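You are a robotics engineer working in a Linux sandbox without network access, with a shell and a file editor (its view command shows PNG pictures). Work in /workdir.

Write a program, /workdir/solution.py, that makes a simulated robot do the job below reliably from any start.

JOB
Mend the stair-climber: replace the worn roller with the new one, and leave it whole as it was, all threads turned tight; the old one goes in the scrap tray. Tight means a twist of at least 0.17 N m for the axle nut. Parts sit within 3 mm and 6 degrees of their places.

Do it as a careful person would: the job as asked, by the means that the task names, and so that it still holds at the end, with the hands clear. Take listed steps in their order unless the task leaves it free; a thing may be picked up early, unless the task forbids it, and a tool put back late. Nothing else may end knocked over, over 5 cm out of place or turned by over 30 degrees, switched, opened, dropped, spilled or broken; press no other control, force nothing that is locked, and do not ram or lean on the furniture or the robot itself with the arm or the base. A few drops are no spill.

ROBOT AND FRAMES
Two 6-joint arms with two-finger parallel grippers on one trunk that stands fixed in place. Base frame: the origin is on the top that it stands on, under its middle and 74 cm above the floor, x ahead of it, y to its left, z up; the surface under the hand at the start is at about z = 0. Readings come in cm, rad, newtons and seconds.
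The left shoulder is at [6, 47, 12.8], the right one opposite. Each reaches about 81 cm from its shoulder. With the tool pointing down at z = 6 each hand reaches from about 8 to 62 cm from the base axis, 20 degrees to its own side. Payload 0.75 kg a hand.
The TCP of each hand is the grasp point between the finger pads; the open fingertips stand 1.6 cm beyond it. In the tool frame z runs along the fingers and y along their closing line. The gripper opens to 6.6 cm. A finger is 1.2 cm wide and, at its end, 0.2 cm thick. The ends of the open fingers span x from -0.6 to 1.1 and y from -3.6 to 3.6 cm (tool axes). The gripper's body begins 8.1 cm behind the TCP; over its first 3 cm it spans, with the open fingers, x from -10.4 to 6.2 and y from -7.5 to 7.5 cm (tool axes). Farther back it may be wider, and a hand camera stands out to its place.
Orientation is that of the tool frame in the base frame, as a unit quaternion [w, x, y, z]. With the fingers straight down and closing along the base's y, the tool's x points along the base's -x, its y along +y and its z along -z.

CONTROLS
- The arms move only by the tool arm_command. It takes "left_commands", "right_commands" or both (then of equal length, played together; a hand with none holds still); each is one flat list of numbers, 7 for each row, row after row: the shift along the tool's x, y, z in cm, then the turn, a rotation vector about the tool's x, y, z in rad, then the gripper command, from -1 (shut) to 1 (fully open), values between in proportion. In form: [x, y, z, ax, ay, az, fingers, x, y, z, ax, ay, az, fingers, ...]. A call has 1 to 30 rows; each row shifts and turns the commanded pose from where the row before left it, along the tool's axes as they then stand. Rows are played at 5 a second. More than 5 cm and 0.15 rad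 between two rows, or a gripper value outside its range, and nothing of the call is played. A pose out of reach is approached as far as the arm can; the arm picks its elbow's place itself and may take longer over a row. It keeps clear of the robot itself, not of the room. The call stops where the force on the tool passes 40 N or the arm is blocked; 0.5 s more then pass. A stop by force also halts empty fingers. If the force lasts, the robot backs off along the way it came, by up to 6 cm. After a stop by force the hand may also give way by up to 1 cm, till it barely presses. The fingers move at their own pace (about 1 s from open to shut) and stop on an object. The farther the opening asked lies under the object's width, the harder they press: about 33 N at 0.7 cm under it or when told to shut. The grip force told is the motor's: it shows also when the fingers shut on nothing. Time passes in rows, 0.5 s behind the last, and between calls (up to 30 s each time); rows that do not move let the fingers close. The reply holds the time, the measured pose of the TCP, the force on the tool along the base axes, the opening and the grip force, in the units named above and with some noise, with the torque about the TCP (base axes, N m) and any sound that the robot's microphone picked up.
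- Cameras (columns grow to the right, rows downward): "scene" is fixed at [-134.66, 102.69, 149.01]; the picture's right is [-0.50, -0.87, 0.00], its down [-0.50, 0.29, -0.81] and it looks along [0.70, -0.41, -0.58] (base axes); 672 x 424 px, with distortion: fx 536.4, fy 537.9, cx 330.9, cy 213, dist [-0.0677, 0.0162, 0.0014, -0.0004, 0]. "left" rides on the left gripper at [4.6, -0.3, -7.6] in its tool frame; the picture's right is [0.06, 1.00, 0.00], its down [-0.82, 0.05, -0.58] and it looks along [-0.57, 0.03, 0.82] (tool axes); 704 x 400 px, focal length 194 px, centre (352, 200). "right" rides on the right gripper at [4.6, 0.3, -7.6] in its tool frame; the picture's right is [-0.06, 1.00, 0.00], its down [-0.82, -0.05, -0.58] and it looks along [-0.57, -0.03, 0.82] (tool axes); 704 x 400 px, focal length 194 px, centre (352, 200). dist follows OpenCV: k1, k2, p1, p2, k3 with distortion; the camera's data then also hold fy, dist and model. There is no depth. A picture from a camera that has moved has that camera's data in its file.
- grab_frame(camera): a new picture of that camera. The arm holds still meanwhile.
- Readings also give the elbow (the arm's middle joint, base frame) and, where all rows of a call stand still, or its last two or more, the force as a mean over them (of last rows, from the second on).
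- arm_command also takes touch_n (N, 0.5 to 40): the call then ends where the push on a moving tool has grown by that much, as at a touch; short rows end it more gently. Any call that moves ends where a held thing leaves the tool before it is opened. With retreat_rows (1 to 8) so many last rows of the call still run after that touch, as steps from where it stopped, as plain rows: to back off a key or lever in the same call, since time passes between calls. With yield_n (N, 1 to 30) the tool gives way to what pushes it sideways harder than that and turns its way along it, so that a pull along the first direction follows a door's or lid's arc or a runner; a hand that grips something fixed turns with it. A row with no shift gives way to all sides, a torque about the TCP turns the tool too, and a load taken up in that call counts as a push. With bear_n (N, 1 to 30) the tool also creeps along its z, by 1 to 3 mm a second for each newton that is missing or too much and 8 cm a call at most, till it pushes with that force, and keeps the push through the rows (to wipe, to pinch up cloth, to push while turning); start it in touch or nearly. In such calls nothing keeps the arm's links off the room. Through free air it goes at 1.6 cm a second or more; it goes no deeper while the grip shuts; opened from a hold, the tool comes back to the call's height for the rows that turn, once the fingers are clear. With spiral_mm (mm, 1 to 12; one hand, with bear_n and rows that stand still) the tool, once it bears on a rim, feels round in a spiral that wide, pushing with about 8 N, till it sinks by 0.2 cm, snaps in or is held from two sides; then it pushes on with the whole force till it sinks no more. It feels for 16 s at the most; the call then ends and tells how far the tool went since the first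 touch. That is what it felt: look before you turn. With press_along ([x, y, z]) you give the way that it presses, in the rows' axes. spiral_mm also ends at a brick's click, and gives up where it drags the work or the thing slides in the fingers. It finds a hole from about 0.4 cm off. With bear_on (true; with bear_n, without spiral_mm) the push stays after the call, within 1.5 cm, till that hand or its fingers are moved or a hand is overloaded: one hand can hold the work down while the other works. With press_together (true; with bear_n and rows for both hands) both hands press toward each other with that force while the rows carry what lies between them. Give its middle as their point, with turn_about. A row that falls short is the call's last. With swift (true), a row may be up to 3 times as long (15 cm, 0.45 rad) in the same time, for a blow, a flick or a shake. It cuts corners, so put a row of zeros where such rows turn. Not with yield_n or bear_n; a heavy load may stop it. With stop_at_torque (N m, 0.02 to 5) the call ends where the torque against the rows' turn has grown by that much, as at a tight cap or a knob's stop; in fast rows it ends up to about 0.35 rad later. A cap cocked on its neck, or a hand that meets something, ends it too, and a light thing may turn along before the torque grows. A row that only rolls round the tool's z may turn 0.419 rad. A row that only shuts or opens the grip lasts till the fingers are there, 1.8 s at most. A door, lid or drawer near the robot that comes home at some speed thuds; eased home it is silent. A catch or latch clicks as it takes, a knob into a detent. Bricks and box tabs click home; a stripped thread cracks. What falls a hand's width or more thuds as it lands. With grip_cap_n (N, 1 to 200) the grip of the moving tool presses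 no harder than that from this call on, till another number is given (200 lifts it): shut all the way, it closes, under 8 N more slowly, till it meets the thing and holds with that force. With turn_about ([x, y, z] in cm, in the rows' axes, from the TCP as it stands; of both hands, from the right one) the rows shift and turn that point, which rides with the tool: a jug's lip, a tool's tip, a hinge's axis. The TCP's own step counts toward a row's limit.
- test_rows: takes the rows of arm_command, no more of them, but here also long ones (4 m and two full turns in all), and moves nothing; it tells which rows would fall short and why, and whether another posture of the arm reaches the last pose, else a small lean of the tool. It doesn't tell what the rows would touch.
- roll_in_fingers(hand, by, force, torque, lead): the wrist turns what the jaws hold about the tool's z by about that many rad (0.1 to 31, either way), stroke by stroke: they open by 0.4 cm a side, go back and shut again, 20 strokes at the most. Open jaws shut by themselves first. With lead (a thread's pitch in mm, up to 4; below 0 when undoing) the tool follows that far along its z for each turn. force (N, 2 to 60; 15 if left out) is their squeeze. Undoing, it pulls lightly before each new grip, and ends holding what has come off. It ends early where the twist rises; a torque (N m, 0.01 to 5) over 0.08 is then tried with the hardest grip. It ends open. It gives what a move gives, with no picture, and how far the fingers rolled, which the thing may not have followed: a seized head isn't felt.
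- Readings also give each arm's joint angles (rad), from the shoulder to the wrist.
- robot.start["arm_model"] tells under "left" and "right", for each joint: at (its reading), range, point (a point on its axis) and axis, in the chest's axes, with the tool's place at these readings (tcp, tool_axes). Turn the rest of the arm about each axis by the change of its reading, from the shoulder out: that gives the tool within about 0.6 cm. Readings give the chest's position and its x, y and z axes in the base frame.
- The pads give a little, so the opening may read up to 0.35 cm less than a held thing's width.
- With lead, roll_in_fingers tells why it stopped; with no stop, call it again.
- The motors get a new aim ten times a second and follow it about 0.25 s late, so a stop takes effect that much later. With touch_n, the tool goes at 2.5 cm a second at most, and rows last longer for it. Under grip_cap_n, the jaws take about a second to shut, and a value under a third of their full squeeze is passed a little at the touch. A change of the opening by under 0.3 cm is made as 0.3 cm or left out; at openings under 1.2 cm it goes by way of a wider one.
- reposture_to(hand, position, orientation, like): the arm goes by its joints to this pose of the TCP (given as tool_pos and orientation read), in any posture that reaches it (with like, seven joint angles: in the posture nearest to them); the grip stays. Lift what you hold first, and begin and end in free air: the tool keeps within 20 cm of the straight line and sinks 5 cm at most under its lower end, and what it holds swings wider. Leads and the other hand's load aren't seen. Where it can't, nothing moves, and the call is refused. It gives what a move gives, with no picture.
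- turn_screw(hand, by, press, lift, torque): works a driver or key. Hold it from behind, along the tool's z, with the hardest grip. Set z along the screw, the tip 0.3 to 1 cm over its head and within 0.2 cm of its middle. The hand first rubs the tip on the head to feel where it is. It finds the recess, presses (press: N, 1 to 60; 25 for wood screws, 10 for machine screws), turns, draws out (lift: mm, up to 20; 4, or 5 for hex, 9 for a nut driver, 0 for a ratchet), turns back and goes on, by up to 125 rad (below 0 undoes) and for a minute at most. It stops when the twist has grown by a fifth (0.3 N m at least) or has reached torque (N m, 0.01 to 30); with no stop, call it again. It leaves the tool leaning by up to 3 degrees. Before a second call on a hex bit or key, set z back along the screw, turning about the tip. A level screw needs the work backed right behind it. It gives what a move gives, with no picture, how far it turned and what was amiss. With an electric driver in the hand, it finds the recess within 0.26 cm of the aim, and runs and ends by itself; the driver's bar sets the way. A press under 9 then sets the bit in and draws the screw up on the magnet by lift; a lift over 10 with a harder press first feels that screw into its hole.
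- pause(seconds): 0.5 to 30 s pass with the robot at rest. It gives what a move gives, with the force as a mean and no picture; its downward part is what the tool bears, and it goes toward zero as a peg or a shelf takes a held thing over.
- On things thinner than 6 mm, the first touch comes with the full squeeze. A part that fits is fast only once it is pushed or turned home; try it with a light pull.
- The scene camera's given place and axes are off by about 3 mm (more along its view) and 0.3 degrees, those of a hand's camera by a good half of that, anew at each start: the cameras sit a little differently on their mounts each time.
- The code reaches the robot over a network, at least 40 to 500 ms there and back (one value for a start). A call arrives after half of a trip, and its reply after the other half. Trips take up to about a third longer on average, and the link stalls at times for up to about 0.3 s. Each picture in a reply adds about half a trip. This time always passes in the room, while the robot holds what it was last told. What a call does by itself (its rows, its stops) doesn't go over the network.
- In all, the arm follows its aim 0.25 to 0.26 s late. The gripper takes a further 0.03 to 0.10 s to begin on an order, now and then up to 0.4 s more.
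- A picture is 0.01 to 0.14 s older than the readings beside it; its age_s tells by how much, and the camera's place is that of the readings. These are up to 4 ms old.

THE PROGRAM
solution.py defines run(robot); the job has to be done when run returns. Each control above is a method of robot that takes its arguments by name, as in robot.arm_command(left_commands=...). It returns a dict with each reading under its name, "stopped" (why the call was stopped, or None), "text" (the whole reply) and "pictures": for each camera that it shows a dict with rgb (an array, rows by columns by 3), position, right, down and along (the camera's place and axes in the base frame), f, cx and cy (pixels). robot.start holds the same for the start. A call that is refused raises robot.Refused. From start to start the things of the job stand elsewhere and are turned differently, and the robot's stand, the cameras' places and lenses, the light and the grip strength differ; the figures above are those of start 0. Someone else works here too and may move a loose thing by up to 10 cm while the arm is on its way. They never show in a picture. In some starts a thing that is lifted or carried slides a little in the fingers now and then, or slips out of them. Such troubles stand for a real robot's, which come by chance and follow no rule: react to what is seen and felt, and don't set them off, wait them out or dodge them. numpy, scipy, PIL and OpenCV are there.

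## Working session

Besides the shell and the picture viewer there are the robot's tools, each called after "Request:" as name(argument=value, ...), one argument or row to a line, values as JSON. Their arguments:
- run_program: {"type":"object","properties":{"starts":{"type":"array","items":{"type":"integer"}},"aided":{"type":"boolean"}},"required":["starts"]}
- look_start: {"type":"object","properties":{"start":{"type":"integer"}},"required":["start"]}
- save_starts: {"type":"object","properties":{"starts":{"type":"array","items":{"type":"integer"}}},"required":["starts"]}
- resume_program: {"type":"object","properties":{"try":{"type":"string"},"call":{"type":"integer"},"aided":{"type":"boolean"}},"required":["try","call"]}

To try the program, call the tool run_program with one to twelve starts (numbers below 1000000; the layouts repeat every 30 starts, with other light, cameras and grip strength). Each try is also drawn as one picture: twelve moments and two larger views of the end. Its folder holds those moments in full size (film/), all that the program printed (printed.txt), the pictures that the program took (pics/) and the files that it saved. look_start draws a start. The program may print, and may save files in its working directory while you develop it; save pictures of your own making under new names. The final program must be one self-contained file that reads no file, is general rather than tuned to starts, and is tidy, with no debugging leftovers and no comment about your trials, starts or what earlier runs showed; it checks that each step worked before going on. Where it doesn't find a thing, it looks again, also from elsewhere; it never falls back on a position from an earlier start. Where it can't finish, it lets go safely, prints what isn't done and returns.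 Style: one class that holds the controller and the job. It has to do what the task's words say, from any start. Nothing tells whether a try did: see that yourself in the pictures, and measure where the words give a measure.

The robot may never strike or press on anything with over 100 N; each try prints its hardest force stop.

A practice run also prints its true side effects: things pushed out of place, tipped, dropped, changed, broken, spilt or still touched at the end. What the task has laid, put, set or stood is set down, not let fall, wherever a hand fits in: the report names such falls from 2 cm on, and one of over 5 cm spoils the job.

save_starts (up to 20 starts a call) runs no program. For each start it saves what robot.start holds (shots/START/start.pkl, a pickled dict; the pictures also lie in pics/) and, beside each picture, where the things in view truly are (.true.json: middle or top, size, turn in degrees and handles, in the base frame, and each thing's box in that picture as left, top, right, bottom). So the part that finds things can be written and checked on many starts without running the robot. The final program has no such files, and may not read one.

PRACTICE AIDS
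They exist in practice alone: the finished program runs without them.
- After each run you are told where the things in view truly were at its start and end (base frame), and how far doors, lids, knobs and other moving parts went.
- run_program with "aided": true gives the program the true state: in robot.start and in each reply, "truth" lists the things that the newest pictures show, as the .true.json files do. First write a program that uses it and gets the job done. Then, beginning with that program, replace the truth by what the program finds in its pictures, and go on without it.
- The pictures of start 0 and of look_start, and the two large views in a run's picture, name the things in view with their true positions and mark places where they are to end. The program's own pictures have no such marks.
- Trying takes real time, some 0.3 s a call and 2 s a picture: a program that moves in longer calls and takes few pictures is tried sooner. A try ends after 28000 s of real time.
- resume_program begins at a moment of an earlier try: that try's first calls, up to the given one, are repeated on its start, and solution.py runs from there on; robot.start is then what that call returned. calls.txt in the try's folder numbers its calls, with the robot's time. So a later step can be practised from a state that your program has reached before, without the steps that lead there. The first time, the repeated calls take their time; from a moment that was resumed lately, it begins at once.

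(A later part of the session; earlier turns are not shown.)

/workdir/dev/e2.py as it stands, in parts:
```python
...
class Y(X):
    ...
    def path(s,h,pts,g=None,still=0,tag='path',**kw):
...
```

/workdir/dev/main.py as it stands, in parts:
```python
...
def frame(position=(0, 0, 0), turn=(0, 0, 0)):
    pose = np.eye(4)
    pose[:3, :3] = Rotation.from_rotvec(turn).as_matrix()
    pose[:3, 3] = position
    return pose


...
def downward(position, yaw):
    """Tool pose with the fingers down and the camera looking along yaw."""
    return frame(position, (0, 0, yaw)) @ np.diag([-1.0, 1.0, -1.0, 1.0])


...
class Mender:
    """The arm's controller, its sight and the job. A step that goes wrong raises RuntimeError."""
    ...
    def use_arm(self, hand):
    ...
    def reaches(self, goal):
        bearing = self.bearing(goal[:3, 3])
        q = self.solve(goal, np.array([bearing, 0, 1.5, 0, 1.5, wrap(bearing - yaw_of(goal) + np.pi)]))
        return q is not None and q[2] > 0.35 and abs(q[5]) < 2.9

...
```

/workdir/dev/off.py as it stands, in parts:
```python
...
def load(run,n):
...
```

View /workdir/m.png

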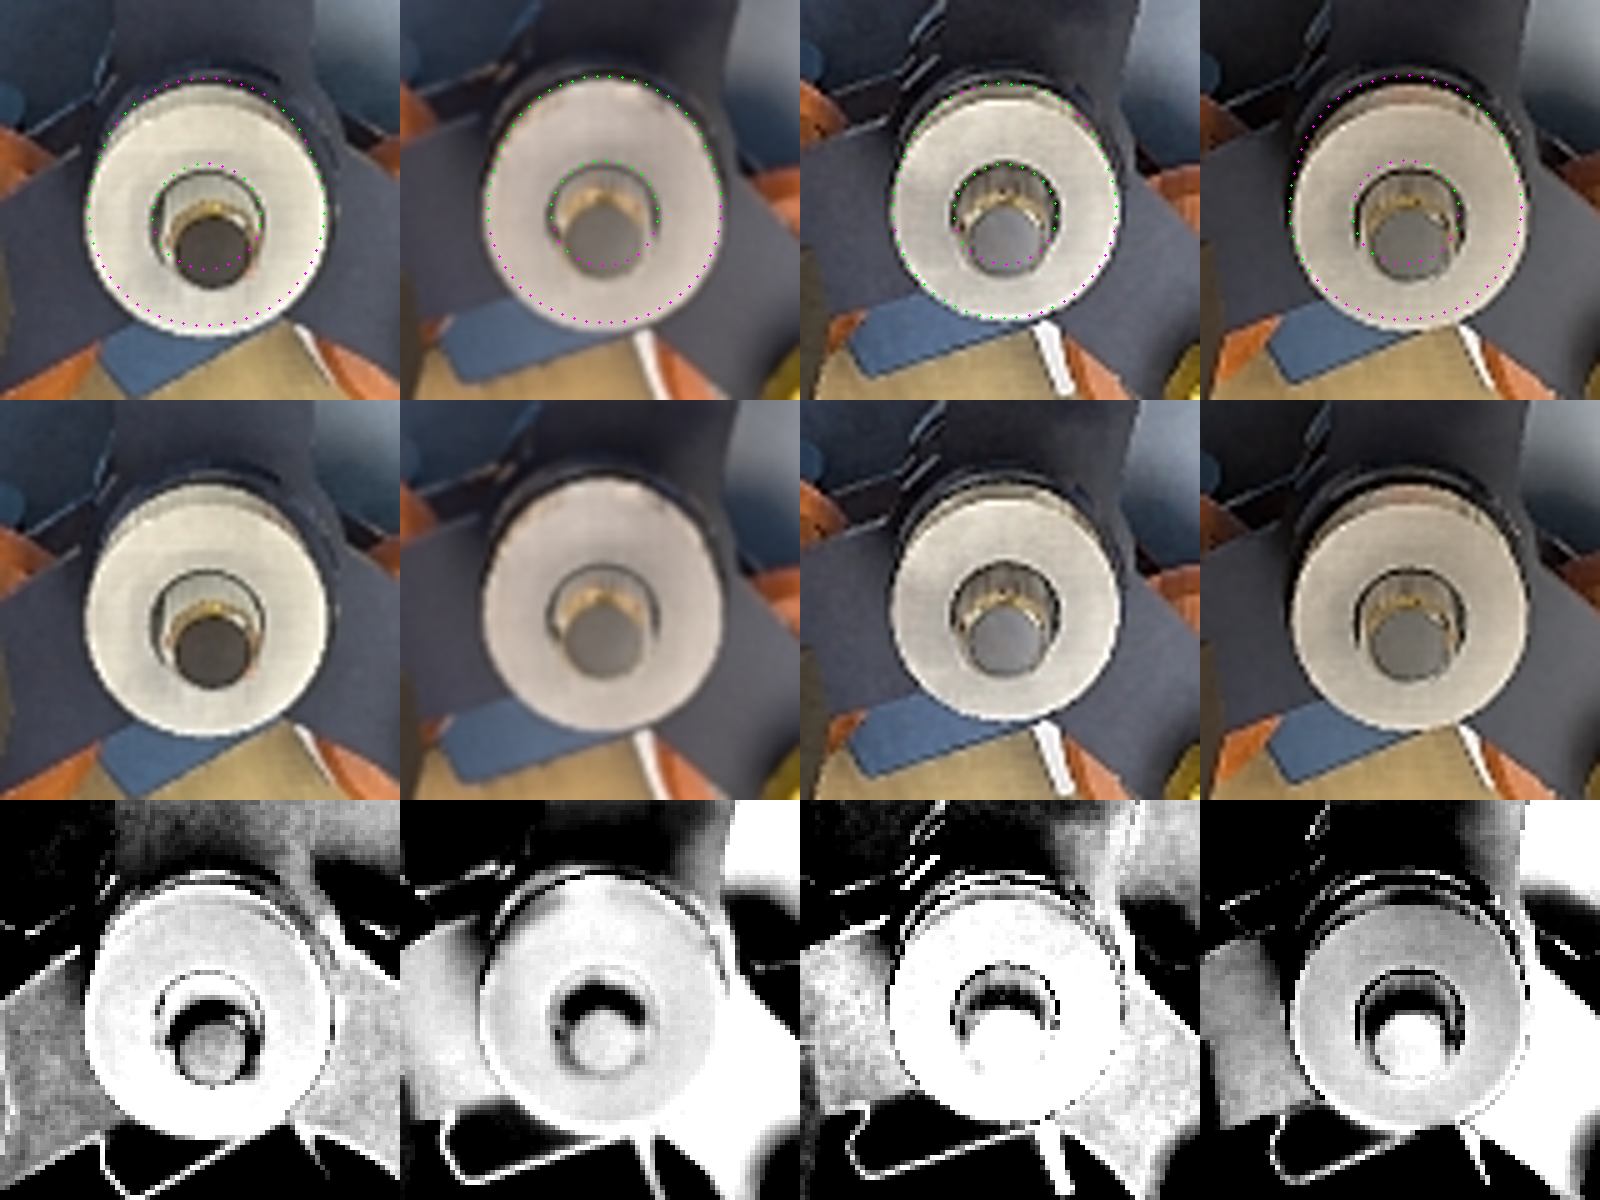

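```bash
cd /workdir && cat > dev/stat.py <<'E'
import sys,re,glob,collections,numpy as np
R=collections.defaultdict(list)
for run in sorted(sum([glob.glob(f'/workdir/runs/{a}*') for a in sys.argv[1:]],[])):
    marks=[(int(a),b) for a,b in re.findall(r'\[(\d+)\] STATE (\w+)',open(run+'/log.txt').read())]
    order=['survey']+['take_off'+n for n in "cap collar nut0 nut1 nut2 plate spacer worn".split()]+['put_on'+n for n in "roller spacer plate nut0 nut1 nut2 collar cap".split()]+['end']
    for n,who,sh,c in re.findall(r'\[(\d+)\]    fit (\w+) ([\d.]+) (\d+)',open(run+'/raw.txt').read()):
        st=order[sum(m<int(n) for m,_ in marks)]; k=re.sub('take_off|put_on|[012]','',st)
        R[who,k if who!='sight' else ''].append((float(sh),run.split('/')[-1].replace('_start',':')+'@'+n))
for k,v in sorted(R.items()):
    v.sort(); print(k,len(v),'med',v[len(v)//2][0],' '.join(f'{a}({b})' for a,b in v[:4] if a<0.72))
E
mv dev/stat.py dev/fitstat.py; python dev/fitstat.py 019; python - <<'E'
import sys; sys.path.insert(0,'/workdir/dev')
from off import *
class Rb: pass
rb=Rb(); rb.start=pickle.load(open('/workdir/shots/0/start.pkl','rb')); m=Mender(rb); m.use_arm('right'); print(m.chain.limits, m.chain.points[0])
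for lean in (0,15,30,45):
    print(lean,[(z,[r for r in np.arange(5,80) if m.reaches(downward((6+r,-47,z),0)@frame(turn=(0,-np.radians(lean),0)))][::-1][0], [r for r in np.arange(5,80) if m.reaches(downward((6+r,-47,z),0)@frame(turn=(0,-np.radians(lean),0)))][0]) for z in (2,5,8,12,15,18,22)])
E
```

```text
('fit_loose', 'cap') 32 med 0.35 0.0(019:3@790) 0.1(019:3@813) 0.12(019:3@813) 0.14(019:3@811)
('fit_loose', 'collar') 84 med 0.14 0.0(019:16@759) 0.0(019:16@759) 0.0(019:16@900) 0.0(019:16@900)
('fit_loose', 'nut') 57 med 0.87 0.54(019:8@705) 0.61(019:8@721) 0.63(019:8@631) 0.65(019:8@536)
('fit_loose', 'plate') 18 med 0.94 
('fit_loose', 'roller') 13 med 0.81 0.67(019:9@366) 0.68(019:16@370) 0.7(019:16@364)
('fit_loose', 'spacer') 18 med 0.9 
('fit_loose', 'survey') 29 med 0.9 0.15(019:9@19) 0.23(019:9@19) 0.49(019:16@19)
('fit_loose', 'worn') 10 med 0.89 0.3(019:9@355) 0.32(019:1@353) 0.33(019:1@353) 0.34(019:9@355)
('fit_tray', 'survey') 54 med 0.96 
('fit_tray', 'worn') 6 med 0.89 
('is_seated', 'collar') 11 med 0.76 0.63(019:16@893) 0.69(019:16@847)
('is_seated', 'nut') 18 med 0.92 
('is_seated', 'plate') 6 med 0.75 0.69(019:8@527)
('is_seated', 'roller') 6 med 0.88 
('is_seated', 'spacer') 6 med 0.76 0.66(019:1@447) 0.69(019:3@463)
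('look_in_hand', 'cap') 40 med 0.98 
('look_in_hand', 'collar') 73 med 0.7 0.43(019:16@772) 0.49(019:16@65) 0.51(019:16@68) 0.53(019:16@68)
('look_in_hand', 'nut') 172 med 0.82 0.49(019:3@521) 0.53(019:3@521) 0.55(019:8@736) 0.59(019:8@274)
('look_in_hand', 'plate') 42 med 0.78 0.67(019:8@513) 0.67(019:8@513) 0.68(019:8@511) 0.68(019:8@511)
('look_in_hand', 'roller') 55 med 0.7 0.62(019:16@374) 0.65(019:3@386) 0.65(019:8@408) 0.66(019:1@369)
('look_in_hand', 'spacer') 55 med 0.82 0.51(019:8@470) 0.58(019:8@470) 0.63(019:8@464) 0.64(019:1@419)
('look_in_hand', 'worn') 12 med 0.81 
('sight', '') 482 med 0.86 0.65(019:8@408) 0.67(019:16@346) 0.67(019:8@363) 0.67(019:8@749)
[[-3.05  3.05]
 [-1.82  1.22]
 [ 0.03  3.11]
 [-3.05  3.05]
 [-1.83  2.2 ]
 [-3.05  3.05]] [  5.98 -47.02   8.  ]
0 [(2, np.int64(59), np.int64(5)), (5, np.int64(59), np.int64(5)), (8, np.int64(58), np.int64(5)), (12, np.int64(57), np.int64(5)), (15, np.int64(56), np.int64(5)), (18, np.int64(54), np.int64(5)), (22, np.int64(52), np.int64(5))]
15 [(2, np.int64(64), np.int64(6)), (5, np.int64(64), np.int64(5)), (8, np.int64(63), np.int64(5)), (12, np.int64(62), np.int64(5)), (15, np.int64(61), np.int64(5)), (18, np.int64(60), np.int64(5)), (22, np.int64(58), np.int64(5))]
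30 [(2, np.int64(69), np.int64(16)), (5, np.int64(69), np.int64(8)), (8, np.int64(69), np.int64(7)), (12, np.int64(68), np.int64(5)), (15, np.int64(67), np.int64(5)), (18, np.int64(66), np.int64(5)), (22, np.int64(64), np.int64(5))]
45 [(2, np.int64(73), np.int64(22)), (5, np.int64(74), np.int64(20)), (8, np.int64(73), np.int64(13)), (12, np.int64(73), np.int64(11)), (15, np.int64(72), np.int64(9)), (18, np.int64(71), np.int64(7)), (22, np.int64(69), np.int64(5))]
```

```bash
cd /workdir && for s in 0 1 3 8 9 16; do echo "== $s"; grep -E "feel_around|sink|screw_on|line_up" runs/019_start$s/log.txt | head -24 | sed -E 's/ tip .*F \[[^]]*\]//; s/ -> /:/; s/ w [0-9.]+//' | cut -c1-95 | paste - - | cut -c1-200; done 2>&1 | head -70
```

```text
== 0
[380] line_up (1.08):None Tz 0.02 PART [ 0.   0.1 32.1] [-0.5  0.1]	[388] sink (1.08,0):True Tz 0.03 PART [ 0.8 -1.7  1.2] [0.4 1.5]
[434] line_up (1.09):None Tz 0.05 PART [-0.1  0.2 12. ] [-0.4 -0.1]	[437] sink (1.09,0):True Tz 0.0 PART [ 0.1 -0.6  1.1] [0.3 0.3]
[466] line_up (1.28):None Tz 0.01 PART [-0.1 -0.3 38.4] [0.3 0.4] yaw 0.2	[473] sink (1.28,0):True Tz 0.0 PART [-0.3 -0.7  0.6] [0.6 1.7] yaw -0.1
[503] line_up (4.01):None Tz -0.05 PART [-0.5 -0.2  9.5] [ 0.1 -0. ]	[553] screw_on (nut0):None Tz 0.01
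[586] line_up (4.22):None Tz 0.02 PART [0.3 0.1 9.9] [ 0.7 -0.5]	[636] screw_on (nut1):None Tz -0.04
[665] line_up (4.17):None Tz 0.0 PART [0.1 0.1 8.3] [0.2 0.3]	[714] screw_on (nut2):None Tz 0.01
[739] line_up (1.28):None Tz -0.01 PART [ 0.  -0.6 22.4] [-0.3 -0.3]	[744] sink (1.28,0):True Tz -0.02 PART [-0.9 -0.6  2. ] [0.8 1.5]
[778] line_up (1.28):None Tz -0.02 PART [-0.1 -0.4 11.2] [ 0.  -0.2]	[780] sink (1.28,0.30):True Tz 0.01 PART [0.  0.2 1.6] [0.3 0.8]
[795] line_up (1.28):None Tz -0.05 PART [ 0.1 -0.8 13.2] [ 0.2 -0.3]	[798] sink (1.28,0.30):True Tz 0.02 PART [ 0.3 -0.   2.1] [0.9 0.6]
[813] line_up (1.28):None Tz 0.03 PART [ 0.4 -0.5 10.4] [0.1 0.1]	[815] sink (1.28,0.30):True Tz -0.02 PART [-0.1 -0.3  2.2] [0.2 1. ]
[830] line_up (1.28):None Tz 0.0 PART [-0.7 -0.  12. ] [-0.1 -0. ]	[832] sink (1.28,0.30):True Tz 0.0 PART [ 0.1 -0.2  2.5] [0.2 0.9]
[847] line_up (1.28):None Tz -0.06 PART [ 0.1 -0.1  9.8] [0.1 0.1]	[849] sink (1.28,0.30):True Tz 0.03 PART [ 0.3 -0.5  1.4] [0.6 1.2]
== 1
[379] line_up (1.08):None Tz 0.01 PART [-0.3 -0.7 33.1] [ 0.3 -0.1]	[386] sink (1.08,0):True Tz 0.02 PART [-0.6 -0.4  1. ] [0.4 0.5]
[434] line_up (1.08):None Tz 0.04 PART [0.2 0.6 8.9] [-1.6 -1.9]	[440] feel_around (0.25):True Tz 0.03 PART [ 0.2 -0.1 -0.8] [-0.8 -0.6]
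[440] sink (1.08,0):True Tz 0.03 PART [ 0.2 -0.1 -0.8] [-0.8 -0.6]	[472] line_up (1.06):None Tz -0.01 PART [-0.4  0.2 36.2] [0.9 0.2] yaw 0.2
[480] sink (1.06,0):True Tz 0.07 PART [-0.3  0.5  1.5] [0.1 0.4] yaw 0.4	[527] line_up (3.81):None Tz 0.06 PART [ 0.7 -0.3  6.9] [ 0.6 -0.9]
[576] screw_on (nut0):None Tz 0.0	[627] line_up (4.01):None Tz -0.03 PART [-1.   0.1  5.4] [-0.3  2. ]
[671] screw_on (nut1):None Tz 0.02	[698] line_up (3.91):None Tz -0.01 PART [ 0.2 -0.3  9.2] [-0.1 -0. ]
[747] screw_on (nut2):None Tz 0.03	[772] line_up (1.06):None Tz -0.02 PART [-0.2 -0.1 21.5] [-0.2  0.1]
[779] feel_around (0.25):False Tz -0.05 PART [-0.1  0.1  2.5] [0.3 1. ]	[780] sink (1.06,0):True Tz -0.01 PART [-0.   0.1  2.4] [0.3 1. ]
[816] line_up (1.06):None Tz -0.01 PART [ 0.  -0.5 20.6] [ 0.4 -0. ]	[821] sink (1.06,0):True Tz -0.01 PART [-0.6 -0.3  2.2] [0.3 1.2]
[854] line_up (1.06):None Tz 0.02 PART [ 0.2 -0.3 21.5] [-0.   0.3]	[862] feel_around (0.25):False Tz 0.07 PART [-0.5  0.5  2.5] [0.5 1.2]
[863] sink (1.06,0):True Tz 0.05 PART [-0.3  0.6  2.5] [0.6 1.1]	[893] line_up (1.06):None Tz -0.03 PART [-0.8 -0.  21.3] [-0.  -0.2]
[899] sink (1.06,0):True Tz -0.01 PART [-0.2  0.3  2.3] [0.1 0.3]	[931] line_up (1.06):None Tz -0.04 PART [ 0.   0.1 22.1] [-0.3 -0.1]
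== 3
[400] line_up (1.07):None Tz 0.02 PART [ 0.5 -0.2 29.9] [0.4 0.8]	[407] sink (1.07,0):True Tz 0.03 PART [ 0.  -2.3  0.9] [-0.1  1.8]
[452] line_up (1.07):None Tz -0.02 PART [ 0.2 -0.7 12.4] [ 0.9 -2.8]	[456] sink (1.07,0):True Tz 0.0 PART [0.6 0.5 1.6] [-0.1  0.6]
[490] line_up (1.43):None Tz 0.06 PART [ 0.1  0.7 37.5] [0.3 0.6] yaw 0.2	[497] sink (1.43,0):True Tz 0.02 PART [ 0.2 -0.2  0.9] [0.5 1.6] yaw -0.3
[532] line_up (4.16):None Tz 0.0 PART [-0.5 -0.2  8.5] [0.2 0.2]	[582] screw_on (nut0):None Tz -0.08
[607] line_up (2.54):None Tz 0.01 PART [0.3 0.3 9.2] [-0.4  0. ]	[664] screw_on (nut1):None Tz 0.0
[693] line_up (4.33):None Tz -0.04 PART [ 0.3 -0.5  8.8] [ 0.1 -0.1]	[744] screw_on (nut2):None Tz 0.02
[770] line_up (1.43):None Tz -0.04 PART [ 0.6 -0.2 23.1] [-0.2  0.3]	[778] feel_around (0.25):False Tz 0.06 PART [ 0.2 -0.5  2.3] [0.3 1.4]
[779] sink (1.43,0):True Tz 0.05 PART [ 0.2 -0.6  2.1] [0.4 1.5]	[828]   X line_up (1.43) RuntimeError('the hand has not followed')
[831]   X line_up (1.43) RuntimeError('the hand has not followed')	    self.line_up(yaw)
  File "solution.py", line 1178, in line_up	
== 8
[423] line_up (1.06):None Tz -0.01 PART [-0.4 -0.6 31.6] [-0.4  0.4]	[429] sink (1.06,0):True Tz -0.02 PART [-0.3 -1.4  0.9] [0.1 0.9]
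[478] line_up (1.07):None Tz -0.02 PART [-0.   0.   9.4] [ 0.4 -0.1]	[482] sink (1.07,0):True Tz 0.01 PART [ 0.2  0.2 -0.5] [0.7 1.3]
[513] line_up (1.31):None Tz 0.07 PART [-0.2 -0.4 35.8] [0.9 0.6] yaw -0.3	[520] sink (1.31,0):True Tz 0.0 PART [0.5 0.3 0.6] [-0.   0.5] yaw -0.0
[553] line_up (4.04):None Tz -0.03 PART [0.2 0.4 9.4] [0.6 0.5]	[619] screw_on (nut0):None Tz 0.03
[644] line_up (4.25):None Tz 0.01 PART [ 0.7  0.1 10.1] [-0.2 -0.1]	[693] screw_on (nut1):None Tz -0.06
[743] line_up (4.21):None Tz 0.0 PART [0.4 0.1 7.4] [ 0.  -0.4]	[793] screw_on (nut2):None Tz -0.01
== 9
[383] line_up (1.04):None Tz 0.01 PART [ 0.2 -0.8 33.2] [0.3 0.4]	[390] sink (1.04,0):True Tz 0.02 PART [-0.3 -1.5  0.2] [0.3 0.9]
[425] line_up (1.03):None Tz -0.02 PART [ 0.2 -0.7 12.2] [0.  0.2]	[428] sink (1.03,0):True Tz 0.03 PART [ 0.5 -2.  -0.3] [0.7 1.6]
[459] line_up (1.20):None Tz 0.01 PART [-0.2 -0.1 36.5] [0.5 0.4] yaw 0.4	[466] sink (1.20,0):True Tz 0.05 PART [-0.2 -0.2  0.5] [0.3 0.4] yaw 0.2
[503] line_up (3.95):None Tz 0.03 PART [ 0.4 -0.2  6.6] [1.  0.1]	[554] screw_on (nut0):None Tz 0.0
[579] line_up (4.14):None Tz 0.03 PART [0.2 0.1 6.7] [ 0.5 -0.9]	[628] screw_on (nut1):None Tz -0.01
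[657] line_up (4.08):None Tz 0.03 PART [0.1 0.5 8.7] [ 0.1 -0.2]	[706] screw_on (nut2):None Tz -0.02
[734] line_up (1.20):None Tz 0.05 PART [ 0.5 -0.4 22.4] [-0.5 -0.1]	[742] feel_around (0.25):False Tz -0.02 PART [-0.2 -0.1  2.5] [0.7 0.9]
[746] feel_around (0.35):False Tz 0.03 PART [-0.2  0.2  2.3] [0.7 0.9]	[747] sink (1.20,0):True Tz 0.07 PART [-0.4  0.2  2.3] [0.7 0.9]
[775] line_up (1.20):None Tz 0.01 PART [ 0.3 -0.5 10.9] [0.  0.4]	[779] feel_around (0.25):True Tz -0.01 PART [0.2 0.4 1.5] [0.6 1.1]
[779] sink (1.20,0.30):True Tz -0.01 PART [0.2 0.4 1.5] [0.6 1.1]	[799] line_up (1.20):None Tz -0.01 PART [-0.3 -0.6 10.4] [-0.1  0.9]
[803] feel_around (0.25):True Tz -0.02 PART [0.1 0.9 1.3] [0.4 1.4]	[803] sink (1.20,0.30):True Tz -0.02 PART [0.1 0.9 1.3] [0.4 1.4]
[816] line_up (1.20):None Tz 0.04 PART [ 0.1 -0.7 10.4] [0.  0.4]	[821] feel_around (0.25):True Tz 0.01 PART [-0.1  1.2  3. ] [0.1 0.6]
== 16
[399] line_up (1.05):None Tz 0.0 PART [-0.2 -0.  31.4] [ 0.5 -0.1]	[406] sink (1.05,0):True Tz -0.02 PART [-0.4 -2.   1.3] [-0.   1.3]
[447] line_up (1.04):None Tz -0.03 PART [ 0.4  0.4 12.7] [ 0.  -0.1]	[450] sink (1.04,0):True Tz -0.07 PART [ 0.9 -1.   0.3] [0.4 1.5]
[483] line_up (1.29):None Tz 0.01 PART [-0.3 -0.1 36.3] [1.2 0.1] yaw -0.0	[491] sink (1.29,0):True Tz 0.0 PART [-0.2 -0.   0.8] [0.3 0.5] yaw -0.2
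[527] line_up (4.02):None Tz 0.07 PART [0.  0.4 8. ] [0.1 0.1]	[578] screw_on (nut0):None Tz -0.02
[627] line_up (4.23):None Tz -0.04 PART [-0.7  0.3  5.3] [-1.7  1.5]	[676] screw_on (nut1):None Tz 0.01
[702] line_up (4.18):None Tz -0.02 PART [0.4 0.2 8.8] [-0.1 -0.1]	[746] screw_on (nut2):None Tz 0.02
[788] line_up (1.29):None Tz -0.01 PART [-0.1 -0.1 20.1] [-0.4 -0.2]	[795] feel_around (0.25):False Tz 0.1 PART [-0.  -1.   2.1] [0.7 1.3]
[796] sink (1.29,0):True Tz 0.08 PART [-0.  -1.   2.1] [0.7 1.3]	[831] line_up (1.29):None Tz 0.01 PART [-0.2 -0.1 20.9] [ 0.2 -0.5]
[839] feel_around (0.25):False Tz 0.08 PART [-0.1 -1.2  2. ] [0.3 1.5]	[840] sink (1.29,0):True Tz 0.09 PART [-0.1 -1.3  2. ] [0.3 1.6]
[877] line_up (1.29):None Tz -0.07 PART [-0.1 -0.4 21. ] [0.1 0.2]	[885] feel_around (0.25):True Tz 0.08 PART [ 0.6 -0.9  2.4] [-0.   0.9]
[886] sink (1.29,0):True Tz 0.01 PART [ 0.7 -0.9  2.3] [-0.1  1. ]	
```

```bash
cd /workdir && wc -l dev/main.py dev/wrap.py
```

```text
 1362 dev/main.py
   88 dev/wrap.py
 1450 total
```

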